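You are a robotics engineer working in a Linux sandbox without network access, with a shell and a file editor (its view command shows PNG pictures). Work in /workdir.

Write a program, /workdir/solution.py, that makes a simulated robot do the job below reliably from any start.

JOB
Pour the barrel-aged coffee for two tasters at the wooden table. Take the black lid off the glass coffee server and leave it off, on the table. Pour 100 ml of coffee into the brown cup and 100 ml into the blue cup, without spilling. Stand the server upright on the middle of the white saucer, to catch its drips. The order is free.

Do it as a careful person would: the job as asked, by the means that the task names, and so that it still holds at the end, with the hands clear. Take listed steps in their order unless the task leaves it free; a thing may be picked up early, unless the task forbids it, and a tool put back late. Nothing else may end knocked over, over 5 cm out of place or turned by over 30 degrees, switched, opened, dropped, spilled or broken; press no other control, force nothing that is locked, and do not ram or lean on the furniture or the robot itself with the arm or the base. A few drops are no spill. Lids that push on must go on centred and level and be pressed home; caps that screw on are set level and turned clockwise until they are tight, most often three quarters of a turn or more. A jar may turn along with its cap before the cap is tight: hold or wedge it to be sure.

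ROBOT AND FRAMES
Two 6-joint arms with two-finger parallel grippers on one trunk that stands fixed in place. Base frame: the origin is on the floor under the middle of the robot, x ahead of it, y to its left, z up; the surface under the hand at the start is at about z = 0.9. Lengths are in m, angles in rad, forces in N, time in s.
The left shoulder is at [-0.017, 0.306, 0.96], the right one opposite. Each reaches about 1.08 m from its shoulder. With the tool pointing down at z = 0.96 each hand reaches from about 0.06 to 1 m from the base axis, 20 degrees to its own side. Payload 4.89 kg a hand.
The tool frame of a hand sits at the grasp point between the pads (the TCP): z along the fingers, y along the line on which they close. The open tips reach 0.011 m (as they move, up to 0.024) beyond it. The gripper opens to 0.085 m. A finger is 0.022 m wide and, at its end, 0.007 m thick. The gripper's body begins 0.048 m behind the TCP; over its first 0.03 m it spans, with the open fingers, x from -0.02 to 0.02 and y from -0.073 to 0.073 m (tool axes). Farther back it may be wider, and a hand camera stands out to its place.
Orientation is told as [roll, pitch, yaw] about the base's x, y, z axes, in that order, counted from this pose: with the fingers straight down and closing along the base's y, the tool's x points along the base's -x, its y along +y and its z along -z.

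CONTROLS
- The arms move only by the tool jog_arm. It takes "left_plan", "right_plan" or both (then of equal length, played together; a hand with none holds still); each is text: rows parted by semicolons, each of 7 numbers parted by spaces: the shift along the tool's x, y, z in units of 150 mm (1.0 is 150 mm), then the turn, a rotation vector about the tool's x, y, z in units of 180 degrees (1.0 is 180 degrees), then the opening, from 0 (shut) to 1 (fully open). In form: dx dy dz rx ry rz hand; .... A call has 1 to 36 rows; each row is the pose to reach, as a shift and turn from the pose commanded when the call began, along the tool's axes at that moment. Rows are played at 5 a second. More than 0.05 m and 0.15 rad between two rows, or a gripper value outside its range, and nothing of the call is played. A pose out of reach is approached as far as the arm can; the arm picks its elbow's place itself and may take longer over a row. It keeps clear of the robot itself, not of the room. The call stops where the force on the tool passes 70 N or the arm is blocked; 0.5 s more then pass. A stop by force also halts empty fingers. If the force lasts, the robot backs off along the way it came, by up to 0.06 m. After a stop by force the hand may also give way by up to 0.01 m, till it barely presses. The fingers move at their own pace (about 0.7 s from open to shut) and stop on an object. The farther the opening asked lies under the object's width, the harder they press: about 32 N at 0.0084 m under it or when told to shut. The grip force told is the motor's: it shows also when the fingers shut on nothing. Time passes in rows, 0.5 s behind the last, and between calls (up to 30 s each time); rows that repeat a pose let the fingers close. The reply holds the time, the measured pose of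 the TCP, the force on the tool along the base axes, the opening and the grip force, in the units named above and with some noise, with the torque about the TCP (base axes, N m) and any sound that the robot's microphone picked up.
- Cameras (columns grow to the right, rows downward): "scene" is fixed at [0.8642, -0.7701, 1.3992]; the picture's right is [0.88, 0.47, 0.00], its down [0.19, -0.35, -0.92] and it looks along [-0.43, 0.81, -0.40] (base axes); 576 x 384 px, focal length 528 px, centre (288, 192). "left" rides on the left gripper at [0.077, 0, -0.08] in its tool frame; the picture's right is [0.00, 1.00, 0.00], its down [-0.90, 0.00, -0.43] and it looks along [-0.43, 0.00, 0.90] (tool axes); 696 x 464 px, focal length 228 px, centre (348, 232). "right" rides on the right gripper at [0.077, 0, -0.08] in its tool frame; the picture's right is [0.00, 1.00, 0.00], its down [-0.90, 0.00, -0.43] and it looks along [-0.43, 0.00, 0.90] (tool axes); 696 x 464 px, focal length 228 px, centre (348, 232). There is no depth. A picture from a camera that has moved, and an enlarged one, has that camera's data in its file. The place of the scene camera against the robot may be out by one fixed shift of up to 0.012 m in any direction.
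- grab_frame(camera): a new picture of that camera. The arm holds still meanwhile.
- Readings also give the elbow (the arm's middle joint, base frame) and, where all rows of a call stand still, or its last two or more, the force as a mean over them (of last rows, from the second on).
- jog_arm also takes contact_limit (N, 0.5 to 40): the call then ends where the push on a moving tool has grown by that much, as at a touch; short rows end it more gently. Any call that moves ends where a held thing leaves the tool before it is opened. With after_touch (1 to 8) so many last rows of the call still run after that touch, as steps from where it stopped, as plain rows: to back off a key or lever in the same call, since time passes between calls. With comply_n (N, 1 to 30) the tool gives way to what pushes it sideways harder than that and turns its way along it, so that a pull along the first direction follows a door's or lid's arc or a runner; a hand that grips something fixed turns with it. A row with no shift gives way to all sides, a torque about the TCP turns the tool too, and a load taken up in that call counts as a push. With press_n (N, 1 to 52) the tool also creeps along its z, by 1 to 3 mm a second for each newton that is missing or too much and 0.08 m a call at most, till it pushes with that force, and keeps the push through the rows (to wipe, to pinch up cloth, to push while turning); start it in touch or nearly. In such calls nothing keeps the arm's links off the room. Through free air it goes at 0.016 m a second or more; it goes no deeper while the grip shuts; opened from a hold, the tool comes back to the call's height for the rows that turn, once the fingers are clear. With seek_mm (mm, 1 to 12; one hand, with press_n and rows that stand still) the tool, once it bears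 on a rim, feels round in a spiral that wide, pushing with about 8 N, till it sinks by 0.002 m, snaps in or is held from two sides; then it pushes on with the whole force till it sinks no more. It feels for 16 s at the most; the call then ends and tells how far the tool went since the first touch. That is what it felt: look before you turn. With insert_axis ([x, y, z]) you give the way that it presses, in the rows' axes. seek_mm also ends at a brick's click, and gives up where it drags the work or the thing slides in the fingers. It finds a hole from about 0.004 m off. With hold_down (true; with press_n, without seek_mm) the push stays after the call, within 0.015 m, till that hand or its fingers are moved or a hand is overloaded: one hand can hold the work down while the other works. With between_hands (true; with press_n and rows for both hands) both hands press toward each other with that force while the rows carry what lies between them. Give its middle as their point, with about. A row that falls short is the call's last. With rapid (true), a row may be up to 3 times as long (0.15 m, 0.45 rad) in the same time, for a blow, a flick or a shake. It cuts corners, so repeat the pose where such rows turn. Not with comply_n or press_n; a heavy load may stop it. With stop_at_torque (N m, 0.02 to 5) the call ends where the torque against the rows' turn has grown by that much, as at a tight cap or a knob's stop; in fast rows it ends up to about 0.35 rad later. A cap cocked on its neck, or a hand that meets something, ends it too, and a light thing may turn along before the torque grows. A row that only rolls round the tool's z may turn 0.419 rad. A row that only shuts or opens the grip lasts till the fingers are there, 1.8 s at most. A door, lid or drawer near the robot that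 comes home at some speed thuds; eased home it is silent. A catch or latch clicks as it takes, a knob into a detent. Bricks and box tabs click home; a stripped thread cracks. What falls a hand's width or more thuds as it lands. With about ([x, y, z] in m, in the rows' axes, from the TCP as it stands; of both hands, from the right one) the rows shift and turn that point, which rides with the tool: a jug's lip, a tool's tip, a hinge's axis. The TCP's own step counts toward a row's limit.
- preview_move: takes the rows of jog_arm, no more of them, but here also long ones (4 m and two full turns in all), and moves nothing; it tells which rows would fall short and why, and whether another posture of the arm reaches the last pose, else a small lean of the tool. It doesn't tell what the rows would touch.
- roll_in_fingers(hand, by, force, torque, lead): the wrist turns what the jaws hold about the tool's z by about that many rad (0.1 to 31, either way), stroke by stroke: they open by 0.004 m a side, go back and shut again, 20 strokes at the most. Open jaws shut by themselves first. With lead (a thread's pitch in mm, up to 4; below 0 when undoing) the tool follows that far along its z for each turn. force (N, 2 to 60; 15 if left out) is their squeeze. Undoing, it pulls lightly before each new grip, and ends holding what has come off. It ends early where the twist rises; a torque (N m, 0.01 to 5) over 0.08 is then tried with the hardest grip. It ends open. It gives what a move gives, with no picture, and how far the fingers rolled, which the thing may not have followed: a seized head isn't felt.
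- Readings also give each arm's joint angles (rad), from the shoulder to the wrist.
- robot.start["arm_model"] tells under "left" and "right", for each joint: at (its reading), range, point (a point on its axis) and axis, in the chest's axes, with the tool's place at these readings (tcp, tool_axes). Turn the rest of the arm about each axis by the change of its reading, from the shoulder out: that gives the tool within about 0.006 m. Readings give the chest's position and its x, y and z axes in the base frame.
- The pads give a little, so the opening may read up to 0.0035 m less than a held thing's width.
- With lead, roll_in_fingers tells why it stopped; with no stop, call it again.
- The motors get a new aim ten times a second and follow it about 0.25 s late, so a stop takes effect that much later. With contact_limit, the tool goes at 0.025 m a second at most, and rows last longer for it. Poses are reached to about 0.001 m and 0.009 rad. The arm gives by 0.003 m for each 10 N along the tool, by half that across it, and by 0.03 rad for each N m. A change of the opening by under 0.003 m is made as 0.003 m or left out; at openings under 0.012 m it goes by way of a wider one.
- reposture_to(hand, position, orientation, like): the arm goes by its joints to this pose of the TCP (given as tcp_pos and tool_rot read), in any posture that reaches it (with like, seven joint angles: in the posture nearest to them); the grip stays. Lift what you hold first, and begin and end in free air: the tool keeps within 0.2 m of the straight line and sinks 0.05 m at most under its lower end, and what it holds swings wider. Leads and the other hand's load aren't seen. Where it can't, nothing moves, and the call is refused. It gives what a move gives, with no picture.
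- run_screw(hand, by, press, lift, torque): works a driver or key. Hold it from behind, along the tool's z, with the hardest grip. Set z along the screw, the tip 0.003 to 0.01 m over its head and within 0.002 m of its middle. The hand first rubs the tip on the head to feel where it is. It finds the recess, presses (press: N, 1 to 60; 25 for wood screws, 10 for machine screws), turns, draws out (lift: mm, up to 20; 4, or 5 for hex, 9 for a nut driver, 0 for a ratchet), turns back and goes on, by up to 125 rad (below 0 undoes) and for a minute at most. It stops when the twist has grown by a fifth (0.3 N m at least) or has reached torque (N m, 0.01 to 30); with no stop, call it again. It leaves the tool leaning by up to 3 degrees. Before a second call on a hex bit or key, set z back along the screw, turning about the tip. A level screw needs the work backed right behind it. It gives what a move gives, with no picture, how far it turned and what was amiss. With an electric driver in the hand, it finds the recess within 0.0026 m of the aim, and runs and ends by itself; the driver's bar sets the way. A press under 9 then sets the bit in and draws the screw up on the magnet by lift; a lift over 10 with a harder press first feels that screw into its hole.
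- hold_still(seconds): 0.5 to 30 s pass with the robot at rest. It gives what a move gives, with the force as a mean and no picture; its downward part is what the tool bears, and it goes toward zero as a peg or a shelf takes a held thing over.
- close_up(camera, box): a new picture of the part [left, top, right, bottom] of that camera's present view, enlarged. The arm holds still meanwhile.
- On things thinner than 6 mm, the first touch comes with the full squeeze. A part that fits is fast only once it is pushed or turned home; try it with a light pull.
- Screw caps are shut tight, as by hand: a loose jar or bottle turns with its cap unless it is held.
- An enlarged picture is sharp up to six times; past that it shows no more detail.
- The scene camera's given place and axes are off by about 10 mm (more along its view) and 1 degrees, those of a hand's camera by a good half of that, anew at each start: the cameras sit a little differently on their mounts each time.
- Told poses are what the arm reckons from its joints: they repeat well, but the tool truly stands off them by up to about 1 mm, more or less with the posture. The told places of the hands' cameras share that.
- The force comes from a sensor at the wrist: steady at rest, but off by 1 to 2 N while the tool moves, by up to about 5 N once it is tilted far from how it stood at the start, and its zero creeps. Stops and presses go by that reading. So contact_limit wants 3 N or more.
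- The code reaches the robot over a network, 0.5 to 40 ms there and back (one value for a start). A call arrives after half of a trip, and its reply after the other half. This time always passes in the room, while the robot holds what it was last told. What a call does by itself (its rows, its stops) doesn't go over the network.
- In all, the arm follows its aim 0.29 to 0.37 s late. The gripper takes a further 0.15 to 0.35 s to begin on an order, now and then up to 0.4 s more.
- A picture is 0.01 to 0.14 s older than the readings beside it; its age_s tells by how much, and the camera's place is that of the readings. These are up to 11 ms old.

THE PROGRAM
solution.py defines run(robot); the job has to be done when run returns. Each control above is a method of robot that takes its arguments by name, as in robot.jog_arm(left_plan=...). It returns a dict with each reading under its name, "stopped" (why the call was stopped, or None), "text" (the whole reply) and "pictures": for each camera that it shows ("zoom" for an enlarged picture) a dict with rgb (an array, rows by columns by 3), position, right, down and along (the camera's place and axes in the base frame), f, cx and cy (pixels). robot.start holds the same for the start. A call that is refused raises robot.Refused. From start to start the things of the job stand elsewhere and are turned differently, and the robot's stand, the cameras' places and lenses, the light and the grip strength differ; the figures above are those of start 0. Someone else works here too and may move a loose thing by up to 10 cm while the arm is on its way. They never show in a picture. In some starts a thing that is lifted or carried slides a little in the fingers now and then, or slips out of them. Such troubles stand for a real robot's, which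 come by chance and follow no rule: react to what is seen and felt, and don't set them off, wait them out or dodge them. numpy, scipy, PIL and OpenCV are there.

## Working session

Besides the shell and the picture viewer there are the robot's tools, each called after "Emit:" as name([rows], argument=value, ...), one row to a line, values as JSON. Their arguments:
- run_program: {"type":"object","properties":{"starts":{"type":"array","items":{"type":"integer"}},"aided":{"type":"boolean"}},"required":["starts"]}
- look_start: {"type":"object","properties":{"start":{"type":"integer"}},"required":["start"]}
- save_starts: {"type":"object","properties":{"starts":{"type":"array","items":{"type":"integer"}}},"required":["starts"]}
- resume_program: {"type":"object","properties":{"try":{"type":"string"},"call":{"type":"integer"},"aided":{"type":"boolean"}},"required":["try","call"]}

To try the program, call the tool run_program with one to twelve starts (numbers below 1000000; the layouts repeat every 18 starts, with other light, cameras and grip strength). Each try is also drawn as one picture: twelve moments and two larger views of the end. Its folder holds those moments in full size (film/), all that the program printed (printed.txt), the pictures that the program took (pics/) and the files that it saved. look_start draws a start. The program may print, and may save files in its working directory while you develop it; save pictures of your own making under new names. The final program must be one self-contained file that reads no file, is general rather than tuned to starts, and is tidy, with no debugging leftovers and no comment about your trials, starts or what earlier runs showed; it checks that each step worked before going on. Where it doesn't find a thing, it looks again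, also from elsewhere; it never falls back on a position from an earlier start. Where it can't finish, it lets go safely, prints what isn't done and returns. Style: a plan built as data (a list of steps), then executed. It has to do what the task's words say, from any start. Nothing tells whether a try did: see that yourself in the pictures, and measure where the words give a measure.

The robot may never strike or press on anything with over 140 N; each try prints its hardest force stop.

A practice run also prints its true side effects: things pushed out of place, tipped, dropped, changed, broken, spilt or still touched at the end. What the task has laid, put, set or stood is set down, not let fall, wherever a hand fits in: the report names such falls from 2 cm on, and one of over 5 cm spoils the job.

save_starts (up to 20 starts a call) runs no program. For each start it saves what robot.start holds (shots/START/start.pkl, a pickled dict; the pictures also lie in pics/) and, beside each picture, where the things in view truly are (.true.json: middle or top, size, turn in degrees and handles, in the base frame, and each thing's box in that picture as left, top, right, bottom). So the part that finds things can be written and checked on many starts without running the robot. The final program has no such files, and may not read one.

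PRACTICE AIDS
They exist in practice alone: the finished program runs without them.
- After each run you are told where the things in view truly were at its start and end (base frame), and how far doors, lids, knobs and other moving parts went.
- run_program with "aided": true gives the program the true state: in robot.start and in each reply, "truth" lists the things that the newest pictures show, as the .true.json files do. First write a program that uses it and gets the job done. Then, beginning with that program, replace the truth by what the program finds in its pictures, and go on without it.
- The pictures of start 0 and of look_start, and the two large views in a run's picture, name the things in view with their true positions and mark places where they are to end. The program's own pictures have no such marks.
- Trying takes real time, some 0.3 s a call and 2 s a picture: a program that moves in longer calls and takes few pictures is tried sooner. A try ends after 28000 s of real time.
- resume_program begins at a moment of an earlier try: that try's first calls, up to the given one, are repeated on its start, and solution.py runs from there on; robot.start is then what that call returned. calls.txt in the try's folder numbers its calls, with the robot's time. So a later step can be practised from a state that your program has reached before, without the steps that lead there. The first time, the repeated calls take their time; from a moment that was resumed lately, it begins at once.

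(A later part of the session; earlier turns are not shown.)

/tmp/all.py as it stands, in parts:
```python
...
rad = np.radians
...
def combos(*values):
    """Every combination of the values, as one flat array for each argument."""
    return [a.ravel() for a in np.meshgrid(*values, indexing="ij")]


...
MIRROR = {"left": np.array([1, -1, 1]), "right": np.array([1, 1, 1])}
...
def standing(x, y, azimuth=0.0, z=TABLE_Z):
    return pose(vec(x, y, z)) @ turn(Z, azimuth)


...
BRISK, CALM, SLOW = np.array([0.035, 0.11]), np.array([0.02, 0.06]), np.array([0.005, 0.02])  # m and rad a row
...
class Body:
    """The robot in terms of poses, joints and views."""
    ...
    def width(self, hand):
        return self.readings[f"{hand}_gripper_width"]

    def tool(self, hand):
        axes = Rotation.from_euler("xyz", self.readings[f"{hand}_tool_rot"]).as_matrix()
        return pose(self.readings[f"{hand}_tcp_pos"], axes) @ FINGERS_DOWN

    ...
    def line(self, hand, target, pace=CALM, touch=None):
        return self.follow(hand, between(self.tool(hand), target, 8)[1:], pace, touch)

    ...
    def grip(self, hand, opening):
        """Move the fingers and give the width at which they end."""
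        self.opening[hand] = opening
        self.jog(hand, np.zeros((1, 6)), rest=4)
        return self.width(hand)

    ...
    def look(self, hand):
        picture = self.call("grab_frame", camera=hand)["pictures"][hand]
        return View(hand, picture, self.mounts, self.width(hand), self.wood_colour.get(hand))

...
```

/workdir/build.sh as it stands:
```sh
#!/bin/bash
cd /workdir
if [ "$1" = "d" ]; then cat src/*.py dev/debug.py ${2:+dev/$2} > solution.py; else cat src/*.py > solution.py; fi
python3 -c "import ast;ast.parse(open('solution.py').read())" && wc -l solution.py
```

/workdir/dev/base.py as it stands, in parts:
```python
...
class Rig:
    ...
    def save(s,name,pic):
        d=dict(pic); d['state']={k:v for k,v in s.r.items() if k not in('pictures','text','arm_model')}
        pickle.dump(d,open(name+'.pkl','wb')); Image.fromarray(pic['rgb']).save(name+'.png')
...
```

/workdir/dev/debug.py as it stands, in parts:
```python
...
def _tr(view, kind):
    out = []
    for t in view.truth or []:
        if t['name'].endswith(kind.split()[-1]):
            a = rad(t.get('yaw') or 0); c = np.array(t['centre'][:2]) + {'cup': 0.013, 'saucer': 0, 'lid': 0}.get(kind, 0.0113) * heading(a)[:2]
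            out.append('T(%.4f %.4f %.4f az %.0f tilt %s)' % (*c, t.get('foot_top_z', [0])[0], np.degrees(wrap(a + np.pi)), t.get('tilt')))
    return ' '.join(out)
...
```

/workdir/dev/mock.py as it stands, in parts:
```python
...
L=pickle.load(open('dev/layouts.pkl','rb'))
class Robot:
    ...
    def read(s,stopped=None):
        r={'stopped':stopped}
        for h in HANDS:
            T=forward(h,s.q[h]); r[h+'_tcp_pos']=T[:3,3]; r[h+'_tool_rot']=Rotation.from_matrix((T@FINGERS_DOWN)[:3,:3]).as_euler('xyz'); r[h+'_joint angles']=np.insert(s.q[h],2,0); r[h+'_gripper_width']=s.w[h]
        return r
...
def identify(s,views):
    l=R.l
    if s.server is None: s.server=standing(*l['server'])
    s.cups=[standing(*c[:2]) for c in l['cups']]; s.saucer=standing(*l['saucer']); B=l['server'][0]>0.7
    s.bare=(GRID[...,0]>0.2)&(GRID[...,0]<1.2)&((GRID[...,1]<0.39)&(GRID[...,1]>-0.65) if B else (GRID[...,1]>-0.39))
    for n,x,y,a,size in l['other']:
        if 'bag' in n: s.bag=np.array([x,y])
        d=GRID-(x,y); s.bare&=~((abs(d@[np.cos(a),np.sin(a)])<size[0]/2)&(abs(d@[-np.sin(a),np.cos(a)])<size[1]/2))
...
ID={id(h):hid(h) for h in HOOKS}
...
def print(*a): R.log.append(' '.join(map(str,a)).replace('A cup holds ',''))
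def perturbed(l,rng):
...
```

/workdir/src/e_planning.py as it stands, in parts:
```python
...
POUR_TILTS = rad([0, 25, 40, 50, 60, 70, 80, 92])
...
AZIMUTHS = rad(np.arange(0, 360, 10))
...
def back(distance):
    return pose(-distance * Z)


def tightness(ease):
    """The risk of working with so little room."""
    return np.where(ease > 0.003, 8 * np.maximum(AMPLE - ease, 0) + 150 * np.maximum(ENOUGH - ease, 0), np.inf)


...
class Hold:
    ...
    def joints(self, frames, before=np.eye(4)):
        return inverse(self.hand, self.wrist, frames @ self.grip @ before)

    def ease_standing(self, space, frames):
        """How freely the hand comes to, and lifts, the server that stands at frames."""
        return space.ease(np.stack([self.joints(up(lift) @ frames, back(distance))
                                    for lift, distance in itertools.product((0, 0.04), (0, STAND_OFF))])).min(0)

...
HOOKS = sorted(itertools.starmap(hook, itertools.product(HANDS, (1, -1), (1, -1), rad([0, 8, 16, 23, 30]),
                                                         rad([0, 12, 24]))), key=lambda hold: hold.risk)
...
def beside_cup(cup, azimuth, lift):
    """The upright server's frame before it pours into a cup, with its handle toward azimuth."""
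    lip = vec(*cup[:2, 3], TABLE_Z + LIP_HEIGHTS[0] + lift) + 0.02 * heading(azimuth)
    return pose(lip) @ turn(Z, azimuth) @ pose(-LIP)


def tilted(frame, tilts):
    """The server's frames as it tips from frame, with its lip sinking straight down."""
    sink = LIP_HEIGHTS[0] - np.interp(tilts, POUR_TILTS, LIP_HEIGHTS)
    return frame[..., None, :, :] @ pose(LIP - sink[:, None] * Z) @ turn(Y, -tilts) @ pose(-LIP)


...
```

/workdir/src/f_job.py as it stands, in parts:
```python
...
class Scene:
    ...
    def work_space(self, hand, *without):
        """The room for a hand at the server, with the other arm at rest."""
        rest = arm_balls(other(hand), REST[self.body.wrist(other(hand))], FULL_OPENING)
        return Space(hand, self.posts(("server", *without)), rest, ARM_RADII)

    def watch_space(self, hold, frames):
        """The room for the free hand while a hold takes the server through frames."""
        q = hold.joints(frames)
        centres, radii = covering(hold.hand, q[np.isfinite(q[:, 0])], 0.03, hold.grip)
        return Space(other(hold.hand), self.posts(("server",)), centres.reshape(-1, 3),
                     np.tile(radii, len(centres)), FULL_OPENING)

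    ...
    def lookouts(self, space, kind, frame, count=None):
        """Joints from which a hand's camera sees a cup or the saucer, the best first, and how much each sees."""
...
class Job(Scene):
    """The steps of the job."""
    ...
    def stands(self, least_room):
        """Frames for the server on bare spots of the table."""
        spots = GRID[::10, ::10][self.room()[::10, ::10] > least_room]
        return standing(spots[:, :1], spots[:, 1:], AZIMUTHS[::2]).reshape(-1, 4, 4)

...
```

```bash
cd /workdir; export OMP_NUM_THREADS=1 OPENBLAS_NUM_THREADS=1; cat > dev/p8.py <<'E'
import sys; args=sys.argv[1:]; sys.argv=sys.argv[:1]
exec(open('dev/mock.py').read())
P=builtins.print
i=int(args[0]); R=Robot(i%18); R.log=[]; R.l=L[i] if i<18 else perturbed(L[i%18],np.random.default_rng(i)); R.left=300; R.vol={}
j=Job(R); j.identify([]); P(R.l)
for goal in (0,1):
    P('goal',goal,j.cups[goal][:2,3]); out=[]
    for hold in HOOKS:
        azimuth, lift = combos(AZIMUTHS, [0, 0.025, 0.045])
        frames = beside_cup(j.cups[goal], azimuth, lift)
        q = hold.joints(tilted(frames, POUR_TILTS))
        q[~(np.abs(np.diff(q, axis=1)) < 0.9).all((1, 2))] = np.nan
        ease=j.work_space(hold.hand, goal).ease(q, hold.grip).min(1)
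        risks = hold.risk + tightness(ease) + 250 * lift ** 2
        for k in np.argsort(risks)[:2]:
            if np.isfinite(risks[k]):
                space = j.watch_space(hold, tilted(frames[k], rad([0, 70])))
                out.append((risks[k],ID[id(hold)],np.degrees(azimuth[k]).round(),lift[k],round(ease[k],3),j.lookouts(space, "cup", j.cups[goal], 150)[1].max(initial=0).round(2),j.lookouts(space, "cup", j.cups[goal])[1].max(initial=0).round(2),q[k,0],q[k,-1]))
    for o in sorted(out,key=lambda o:o[0])[:int(args[1]) if len(args)>1 else 12]: P('  %.2f'%o[0],*o[1:])
E
python3 dev/p8.py 11 24
```

```text
{'cups': [(np.float64(1.012648976575757), np.float64(-0.052456493672563595), np.float64(2.5307274153917776)), (np.float64(1.0427611533848196), np.float64(-0.2135194830601049), np.float64(3.3335788713091694))], 'other': [('kitchen scale', np.float64(0.56), np.float64(0.23), np.float64(-1.5707963267948966), [0.17, 0.22, 0.018]), ('teaspoon', np.float64(0.57), np.float64(-0.23), np.float64(-0.10471975511965978), [0.14, 0.029, 0.014]), ('coffee bag', np.float64(0.892), np.float64(-0.287), np.float64(-1.9024088846738192), [0.107, 0.075, 0.184])], 'server': (np.float64(0.8970226922006942), np.float64(0.15630502865948057), np.float64(-0.48869219055841207)), 'saucer': array([0.4 , 0.02])}
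goal 0 [ 1.01 -0.05]
  0.15 R-1/-1/p0/s0 120.0 0.0 0.025 0.42 0.42 [ 0.33  1.01  0.6   0.04 -1.38  0.17] [ 0.21  1.05  0.39 -0.13 -1.26  1.78]
  0.15 R-1/-1/p0/s0 130.0 0.0 0.025 0.5 0.5 [ 0.27  0.93  0.75  0.11 -1.14  0.17] [ 0.16  1.06  0.38 -0.13 -1.03  1.78]
  0.18 R-1/-1/p8/s0 120.0 0.0 0.017 0.25 0.42 [ 0.33  1.09  0.36 -0.26 -1.35  0.15] [ 0.17  1.06  0.39 -0.09 -1.08  1.79]
  0.21 R-1/-1/p8/s0 130.0 0.0 0.013 0.33 0.42 [ 0.26  0.99  0.55 -0.18 -1.11  0.11] [ 0.12  1.12  0.27 -0.14 -0.86  1.8 ]
  0.43 L+1/-1/p8/s12 70.0 0.0 0.013 1.0 1.0 [0.09 1.26 0.49 3.14 1.14 2.89] [0.32 1.26 0.38 3.03 1.72 1.36]
  0.48 L+1/-1/p8/s0 70.0 0.0 0.007 1.0 1.0 [0.15 1.26 0.53 3.22 1.4  2.94] [0.3  1.39 0.24 3.23 1.66 1.36]
  0.48 L+1/-1/p8/s12 80.0 0.0 0.008 1.0 1.0 [0.14 1.14 0.75 3.28 1.36 2.93] [0.37 1.31 0.27 2.97 1.94 1.4 ]
  0.63 L+1/-1/p8/s0 70.0 0.025 0.007 1.0 1.0 [0.15 1.23 0.52 3.18 1.4  2.94] [0.3  1.38 0.2  3.18 1.66 1.36]
  0.79 L+1/+1/p8/s12 240.0 0.025 0.007 1.0 1.0 [ 0.51  1.32  0.32  3.03  1.74 -2.94] [ 0.29  1.24  0.36  2.98  1.16 -1.41]
  0.82 L+1/+1/p16/s12 240.0 0.025 0.007 1.0 1.0 [ 0.5   1.24  0.38  2.88  1.7  -2.92] [ 0.25  1.33  0.19  2.93  0.99 -1.4 ]
  0.93 L+1/-1/p0/s12 70.0 0.0 0.005 1.0 1.0 [0.09 1.38 0.34 3.25 1.1  2.95] [0.28 1.21 0.45 3.03 1.54 1.35]
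  1.05 L+1/-1/p8/s24 70.0 0.0 0.019 1.0 1.0 [0.04 1.34 0.31 2.95 0.89 2.81] [0.33 1.24 0.29 2.71 1.77 1.37]
  1.09 L+1/-1/p0/s12 70.0 0.025 0.005 1.0 1.0 [0.09 1.36 0.32 3.21 1.1  2.95] [0.28 1.2  0.41 2.98 1.54 1.35]
  1.14 L+1/+1/p8/s12 240.0 0.045 0.007 1.0 1.0 [ 0.51  1.31  0.29  2.99  1.74 -2.94] [ 0.29  1.24  0.31  2.93  1.16 -1.41]
  1.14 L+1/+1/p0/s0 230.0 0.025 0.004 0.92 0.92 [ 0.4   1.25  0.58  3.4   1.27 -2.97] [ 0.29  1.3   0.35  3.22  1.16 -1.36]
  1.14 L+1/+1/p0/s0 240.0 0.025 0.004 1.0 1.0 [ 0.46  1.39  0.28  3.24  1.51 -2.97] [ 0.34  1.33  0.29  3.19  1.39 -1.36]
  1.14 L+1/-1/p0/s0 80.0 0.025 0.004 1.0 1.0 [0.2  1.23 0.62 3.42 1.59 2.97] [0.32 1.3  0.34 3.21 1.71 1.36]
  1.14 L+1/-1/p0/s0 70.0 0.025 0.004 1.0 1.0 [0.15 1.34 0.4  3.3  1.37 2.97] [0.26 1.31 0.32 3.2  1.48 1.36]
  1.21 L+1/+1/p8/s24 230.0 0.0 0.008 0.75 0.75 [ 0.52  1.2   0.61  3.16  1.78 -2.93] [ 0.24  1.22  0.31  2.63  0.93 -1.58]
  1.22 R+1/-1/p8/s24 110.0 0.025 0.017 0.92 0.92 [ 0.5   1.32  0.29  2.94  2.1  -2.85] [ 0.2   1.    0.69  2.86  1.22 -1.43]
  1.27 R+1/-1/p8/s24 120.0 0.025 0.011 0.75 0.75 [ 0.46  1.1   0.74  3.19  1.89 -2.91] [ 0.16  1.    0.69  2.81  1.01 -1.53]
  1.37 L+1/+1/p8/s24 230.0 0.025 0.008 0.58 0.58 [ 0.52  1.18  0.59  3.12  1.78 -2.93] [ 0.24  1.24  0.21  2.55  0.93 -1.58]
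  1.39 L+1/-1/p0/s24 80.0 0.0 0.007 1.0 1.0 [0.07 1.24 0.62 3.35 1.06 2.94] [0.34 1.19 0.35 2.69 1.8  1.45]
  1.49 R+1/+1/p0/s0 250.0 0.045 0.004 1.0 1.0 [0.25 1.05 0.93 3.55 2.17 2.97] [0.35 1.27 0.35 3.19 2.27 1.36]
goal 1 [ 1.04 -0.21]
  0.65 R-1/-1/p0/s0 110.0 0.045 0.025 0.0 0.0 [ 0.18  0.94  0.61 -0.02 -1.4   0.17] [ 0.05  0.99  0.39 -0.19 -1.28  1.78]
  0.69 R-1/-1/p8/s0 120.0 0.045 0.018 0.25 0.25 [ 0.1   0.93  0.55 -0.24 -1.13  0.11] [-0.04  1.05  0.3  -0.18 -0.87  1.8 ]
  0.72 R-1/-1/p8/s0 110.0 0.045 0.013 0.08 0.08 [ 0.17  1.03  0.35 -0.32 -1.37  0.15] [ 0.01  1.    0.4  -0.14 -1.1   1.79]
  0.72 R-1/-1/p0/s0 120.0 0.045 0.017 0.25 0.25 [ 0.11  0.86  0.76  0.05 -1.16  0.17] [-0.    1.    0.38 -0.19 -1.04  1.78]
  1.24 R+1/+1/p8/s24 280.0 0.025 0.014 1.0 1.0 [-0.25  1.13  0.67  3.07  0.78  2.76] [0.04 0.95 0.79 2.93 1.67 1.33]
  1.29 R+1/+1/p0/s24 280.0 0.025 0.011 1.0 1.0 [-0.26  1.25  0.54  3.25  0.73  2.9 ] [0.   0.93 0.8  2.89 1.5  1.31]
  1.29 R+1/+1/p16/s24 280.0 0.025 0.01 1.0 1.0 [-0.24  1.05  0.72  2.87  0.85  2.65] [0.09 0.99 0.74 2.96 1.85 1.34]
  1.40 R+1/+1/p16/s24 270.0 0.025 0.007 1.0 1.0 [-0.21  0.93  0.96  3.06  1.03  2.75] [0.14 1.03 0.67 2.89 2.06 1.42]
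  1.50 R+1/+1/p8/s24 280.0 0.045 0.026 1.0 1.0 [-0.25  1.11  0.65  3.04  0.78  2.76] [0.04 0.94 0.76 2.89 1.67 1.33]
  1.56 R+1/-1/p8/s24 100.0 0.045 0.018 0.83 0.83 [ 0.35  1.23  0.43  2.98  2.12 -2.85] [ 0.04  0.93  0.77  2.87  1.23 -1.43]
  1.58 R+1/-1/p16/s24 100.0 0.045 0.018 0.42 0.42 [ 0.34  1.15  0.49  2.81  2.07 -2.78] [ 0.    0.96  0.75  2.89  1.05 -1.44]
  1.60 R+1/-1/p16/s24 110.0 0.045 0.016 0.25 0.58 [ 0.29  0.98  0.83  3.01  1.86 -2.86] [-0.04  0.97  0.71  2.81  0.85 -1.54]
  1.62 R+1/-1/p8/s24 110.0 0.045 0.011 0.5 0.5 [ 0.3   1.04  0.81  3.2   1.91 -2.9 ] [-0.01  0.93  0.77  2.83  1.02 -1.53]
  1.64 R+1/+1/p0/s24 280.0 0.045 0.011 1.0 1.0 [-0.26  1.23  0.52  3.21  0.73  2.9 ] [0.   0.92 0.77 2.85 1.5  1.31]
  1.71 R+1/-1/p0/s12 110.0 0.045 0.004 0.17 0.17 [ 0.25  1.07  0.86  3.47  1.67 -2.97] [ 0.04  0.95  0.86  3.16  1.23 -1.43]
  1.75 R+1/-1/p0/s24 100.0 0.045 0.008 0.33 0.33 [ 0.36  1.37  0.23  3.09  2.16 -2.93] [ 0.09  0.93  0.75  2.84  1.41 -1.41]
  1.75 R+1/+1/p23/s24 280.0 0.045 0.013 1.0 1.0 [-0.23  1.    0.68  2.65  0.92  2.57] [0.12 1.03 0.63 2.91 2.   1.34]
  1.77 R+1/+1/p23/s24 270.0 0.045 0.011 1.0 1.0 [-0.2   0.88  0.92  2.84  1.09  2.7 ] [0.17 1.1  0.5  2.81 2.21 1.42]
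  1.78 R+1/-1/p0/s24 110.0 0.025 0.005 0.75 0.75 [ 0.31  1.14  0.76  3.39  1.95 -2.95] [ 0.04  0.91  0.83  2.87  1.2  -1.51]
  1.85 R+1/-1/p23/s24 110.0 0.045 0.008 0.58 0.58 [ 0.28  0.94  0.81  2.84  1.82 -2.84] [-0.07  1.03  0.63  2.77  0.7  -1.56]
  2.02 R+1/-1/p23/s24 120.0 0.025 0.004 0.25 0.42 [ 0.23  0.85  1.04  2.99  1.61 -2.94] [-0.1   1.07  0.57  2.61  0.52 -1.74]
  2.50 R+1/-1/p30/s24 120.0 0.045 0.006 0.25 0.25 [ 0.22  0.82  0.96  2.76  1.58 -2.94] [-0.12  1.15  0.38  2.42  0.39 -1.82]
  2.60 R+1/-1/p30/s24 120.0 0.025 0.004 0.25 0.25 [ 0.22  0.83  0.99  2.8   1.58 -2.94] [-0.12  1.15  0.43  2.47  0.39 -1.82]
```

```bash
cd /workdir; export OMP_NUM_THREADS=1; cat dev/show.py | head -30; python3 dev/show.py runs/027_start5/v066_server.pkl runs/027_start3/v066_server.pkl runs/027_start3/v063_server.pkl runs/027_start3/v123_server.pkl; sed -n 64,74p runs/027_start3/calls.txt | cut -c1-200
```

```text
import sys,pickle,glob
src=''.join(open(f).read() for f in sorted(glob.glob('src/[abcde]_*.py'))); exec(src)
from PIL import Image, ImageDraw
np.set_printoptions(precision=2,suppress=True,linewidth=200)
def load(f):
    d=pickle.load(open(f,'rb')); v=View(d['camera'],d['pic'],d['mounts'],d['opening'],d['wood']); return v,d
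def draw(v,kind,frames,S=2,crop=None):
    im=Image.fromarray((255*(v.rgb/255)**0.75).astype(np.uint8)).resize((696*S,464*S),Image.BICUBIC); D=ImageDraw.Draw(im)
    for fr,col in zip(frames,['cyan','magenta','yellow']):
        own,_=outline(kind,apply(np.linalg.inv(fr),v.eye[None])[0]); U=v.project(apply(fr,own))*S
        for u in U:
            if np.isfinite(u).all(): D.ellipse([u[0]-1,u[1]-1,u[0]+1,u[1]+1],fill=col)
    if crop:
        c=np.nanmedian(U,0); w=max(np.nanpercentile(np.abs(U-c),97)*1.3,100); im=im.crop([c[0]-w*1.2,c[1]-w*0.8,c[0]+w*1.2,c[1]+w*0.8])
    return im
def sheet(ims,cols=2,w=780):
    h=w*2//3; M=Image.new('RGB',(w*cols,h*((len(ims)+cols-1)//cols)))
    for j,im in enumerate(ims): M.paste(im.resize((w,h),Image.LANCZOS),((j%cols)*w,(j//cols)*h))
    M.save('dev/o.png')
if __name__=='__main__':
    ims=[]
    for f in sys.argv[1:]:
        v,d=load(f); im=draw(v,d['kind'],[d['before'],d['after']],3,True) if 'after' in d else Image.fromarray(v.rgb.astype(np.uint8)); ims.append(im)
    sheet(ims,2 if len(ims)<5 else 3,780 if len(ims)<5 else 560)
64 110.2 s preview_move
65 112.4 s jog_arm
66 112.4 s grab_frame
67 112.5 s preview_move
68 114.0 s jog_arm
69 116.4 s jog_arm
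70 116.4 s preview_move
71 119.0 s jog_arm
72 121.0 s jog_arm
73 123.0 s jog_arm
74 123.1 s preview_move
```

View /workdir/dev/o.png

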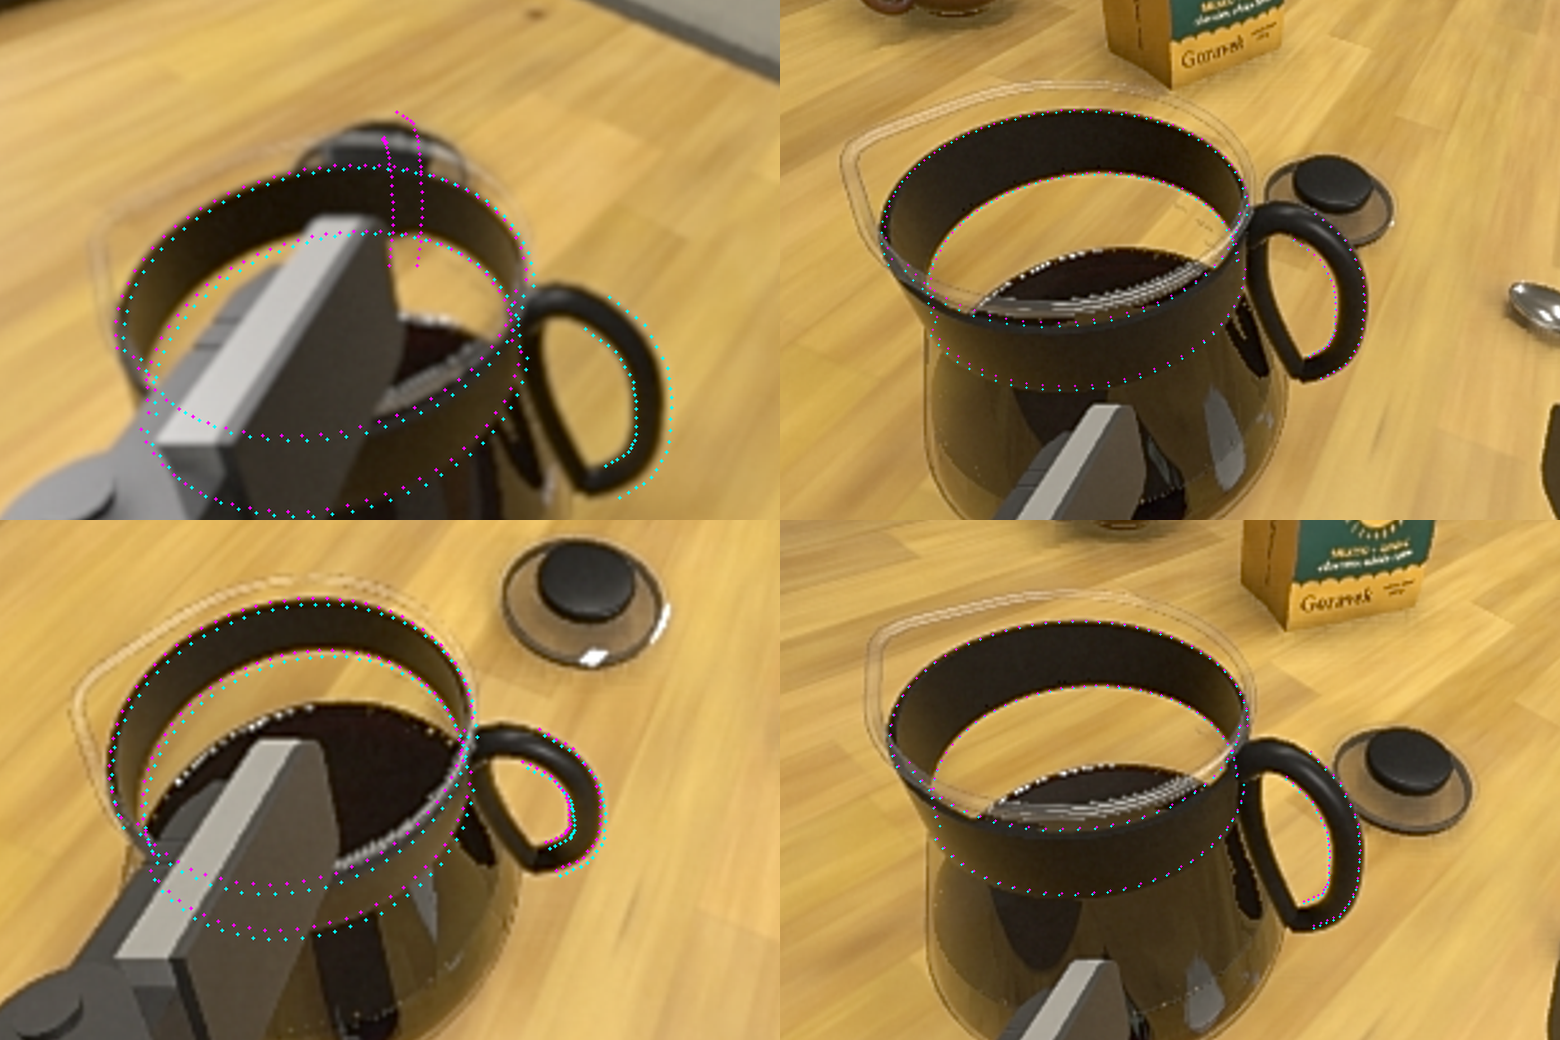

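```bash
cd /workdir; cat > dev/y30.py <<'E'

def run(robot):
    b = Body(robot); h = 'right'
    def tr(tag):
        v = b.look(h); _Im.fromarray(v.rgb.astype(np.uint8)).save('m_%s.png' % tag)
        print(tag, b.tool(h)[:3, 3], b.width(h), _tr(v, 'server'))
    tr('a'); b.line(h, b.tool(h) @ back(-0.025)); tr('b'); b.grip(h, 0.021); tr('c')
    for k in range(6):
        b.line(h, b.tool(h) @ back(-0.006), SLOW); tr('d%d' % k)
E
./build.sh d y30.py
```

```text
1568 solution.py
```

Emit:
resume_program(try="027_start3", call=66, aided=true)

```text
start 3: the program ran to its end; ended at 127 s after 24 calls; force stops 0; side effects: none; picture: runs/028_start3/film.png
truly, at the start (base frame, m): coffee server middle [0.634, 0.107, 0.96], turned -161.0 degrees; coffee cup middle [0.288, 0.05, 0.929], turned 121.0 degrees; coffee cup middle [0.345, 0.322, 0.929], turned 101.0 degrees; saucer middle [0.942, 0.055, 0.91], turned 58.0 degrees; coffee bag middle [0.508, 0.381, 0.992], turned 71.0 degrees; server lid middle [0.624, 0.103, 1.017], turned -161.0 degrees
truly, at the end (base frame, m): coffee server middle [0.634, 0.112, 0.96], turned -157.0 degrees; coffee cup middle [0.288, 0.05, 0.929], turned 121.0 degrees; coffee cup middle [0.345, 0.322, 0.929], turned 101.0 degrees; saucer middle [0.942, 0.055, 0.91], turned 58.0 degrees; server lid middle [0.652, 0.263, 0.911], turned -161.0 degrees; teaspoon middle [0.83, 0.23, 0.907], turned 174.0 degrees; coffee bag middle [0.508, 0.381, 0.992], turned 71.0 degrees; kitchen scale tare button middle [0.926, -0.175, 0.919], slid to -0.0 (shut 0.0, open 0.002); kitchen scale middle [0.84, -0.23, 0.909], turned 90.0 degrees
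truly, parts that move: kitchen scale tare button slides from 0 (shut) to 2 (open) mm: -0 at the start, -0 to -0 on the way, -0 at the end
a [0.712 0.059 1.01 ] 0.0852 T(0.6233 0.1033 0.9000 az 19 tilt 0)
b [0.707 0.081 1.001] 0.0852 T(0.6235 0.1060 0.9000 az 21 tilt 0)
c [0.706 0.081 1.001] 0.0212 T(0.6236 0.1076 0.9000 az 23 tilt 0)
d0 [0.705 0.086 0.999] 0.0212 T(0.6236 0.1076 0.9000 az 23 tilt 0)
d1 [0.703 0.091 0.996] 0.0212 T(0.6236 0.1076 0.9000 az 23 tilt 0)
d2 [0.702 0.097 0.994] 0.0212 T(0.6236 0.1076 0.9000 az 23 tilt 0)
d3 [0.7   0.102 0.991] 0.0212 T(0.6236 0.1076 0.9000 az 23 tilt 0)
d4 [0.699 0.108 0.989] 0.0212 T(0.6236 0.1076 0.9000 az 23 tilt 0)
d5 [0.698 0.113 0.987] 0.0212 T(0.6236 0.1076 0.9000 az 23 tilt 0)
```

```bash
cd /workdir; export OMP_NUM_THREADS=1 OPENBLAS_NUM_THREADS=1; cat > dev/p9.py <<'E'
import sys; args=sys.argv[1:]; sys.argv=sys.argv[:1]
exec(open('dev/mock.py').read())
P=builtins.print
i=int(args[0]); R=Robot(i%18); R.log=[]; R.l=L[i]; R.left=300; R.vol={}
j=Job(R); j.identify([])
st=j.stands(0.08); P(len(st))
t=time.time()
for hold in HOOKS[:6]:
    e=hold.ease_standing(j.work_space(hold.hand),st); P(ID[id(hold)],(e>0.003).sum(),np.isfinite(hold.joints(st)[:,0]).sum())
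P((time.time()-t)/6)
t=time.time()
for hold in HOOKS[:6]:
    azimuth, lift = combos(AZIMUTHS, [0, 0.025, 0.045]); frames = beside_cup(j.cups[0], azimuth, lift)
    q = hold.joints(tilted(frames, POUR_TILTS)); e=j.work_space(hold.hand, 0).ease(q, hold.grip).min(1); P((e>0.003).sum(),end=' ')
P((time.time()-t)/6)
k=np.argmax(e); space = j.watch_space(hold, tilted(frames[k], rad([0, 70]))); j.lookouts(space, "cup", j.cups[0], 150)
t=time.time()
for _ in range(10): space = j.watch_space(hold, tilted(frames[k], rad([0, 70]))); j.lookouts(space, "cup", j.cups[0], 150)
P((time.time()-t)/10)
for hold in HOOKS:
    if ID[id(hold)] in ('R+1/+1/p23/s0','R-1/+1/p23/s0','L+1/-1/p23/s0','L-1/-1/p23/s0','R+1/-1/p16/s0','R-1/-1/p16/s0'):
        q=hold.joints(standing(0.55,-0.1*MIRROR[hold.hand][1],AZIMUTHS)); P(ID[id(hold)],np.round(q[:,5],1))
E
python3 dev/p9.py 2
```

```text
5922
L+1/+1/p8/s0 107 1354
L+1/-1/p8/s0 93 1383
L-1/+1/p8/s0 417 1363
L-1/-1/p8/s0 362 1359
R+1/+1/p8/s0 347 1345
R+1/-1/p8/s0 423 1289
0.5318485101064047
27 42 0 0 23 25 0.05636000633239746
0.026537442207336427
R+1/-1/p16/s0 [ nan  nan  nan  nan  nan  nan  nan  nan -2.7 -2.8 -2.8 -2.9 -3.   nan  nan  2.9  2.5  1.8  1.2  0.8  0.6  0.5  0.4  0.4  0.3  0.3  0.2  0.2  0.2  0.1  0.1  0.1  0.  -0.  -0.1 -0.1]
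R-1/-1/p16/s0 [ nan  nan  nan  nan  nan  nan  nan  nan  0.5  0.4  0.3  0.2  0.1  0.  -0.1 -0.3 -0.6 -1.3  nan  nan -2.5 -2.6 -2.7 -2.8 -2.8 -2.9 -2.9 -2.9 -3.   nan  nan  nan  nan  nan  nan  nan]
L+1/-1/p23/s0 [ 1.4  1.7  2.1  2.3  2.5  2.7  2.8  2.9  3.   nan -3.  -2.8  nan  nan  nan  nan  nan -0.7 -0.6 -0.5 -0.4 -0.3 -0.3 -0.2 -0.2 -0.1 -0.1 -0.   0.   0.1  0.2  0.3  0.4  0.5  0.7  1. ]
L-1/-1/p23/s0 [-1.8 -1.4 -1.1 -0.8 -0.6 -0.5 -0.3 -0.2 -0.1  0.   0.2  0.4  nan  nan  nan  nan  nan  2.5  2.6  2.7  2.7  2.8  nan  nan  nan  nan  nan  nan  nan  nan -3.  -2.9 -2.8 -2.6 -2.4  nan]
R+1/+1/p23/s0 [ 1.4  1.   0.7  0.5  0.4  0.3  0.2  0.1  0.  -0.  -0.1 -0.1 -0.2 -0.2 -0.3 -0.3 -0.4 -0.5 -0.6 -0.7  nan  nan  nan  nan  nan -2.8 -3.   nan  3.   2.9  2.8  2.7  2.5  2.3  2.1  1.7]
R-1/+1/p23/s0 [-1.8  nan -2.4 -2.6 -2.8 -2.9 -3.   nan  nan  nan  nan  nan  nan  nan  nan  2.8  2.7  2.7  2.6  2.5  nan  nan  nan  nan  nan  0.4  0.2  0.  -0.1 -0.2 -0.3 -0.5 -0.6 -0.8 -1.1 -1.4]
```

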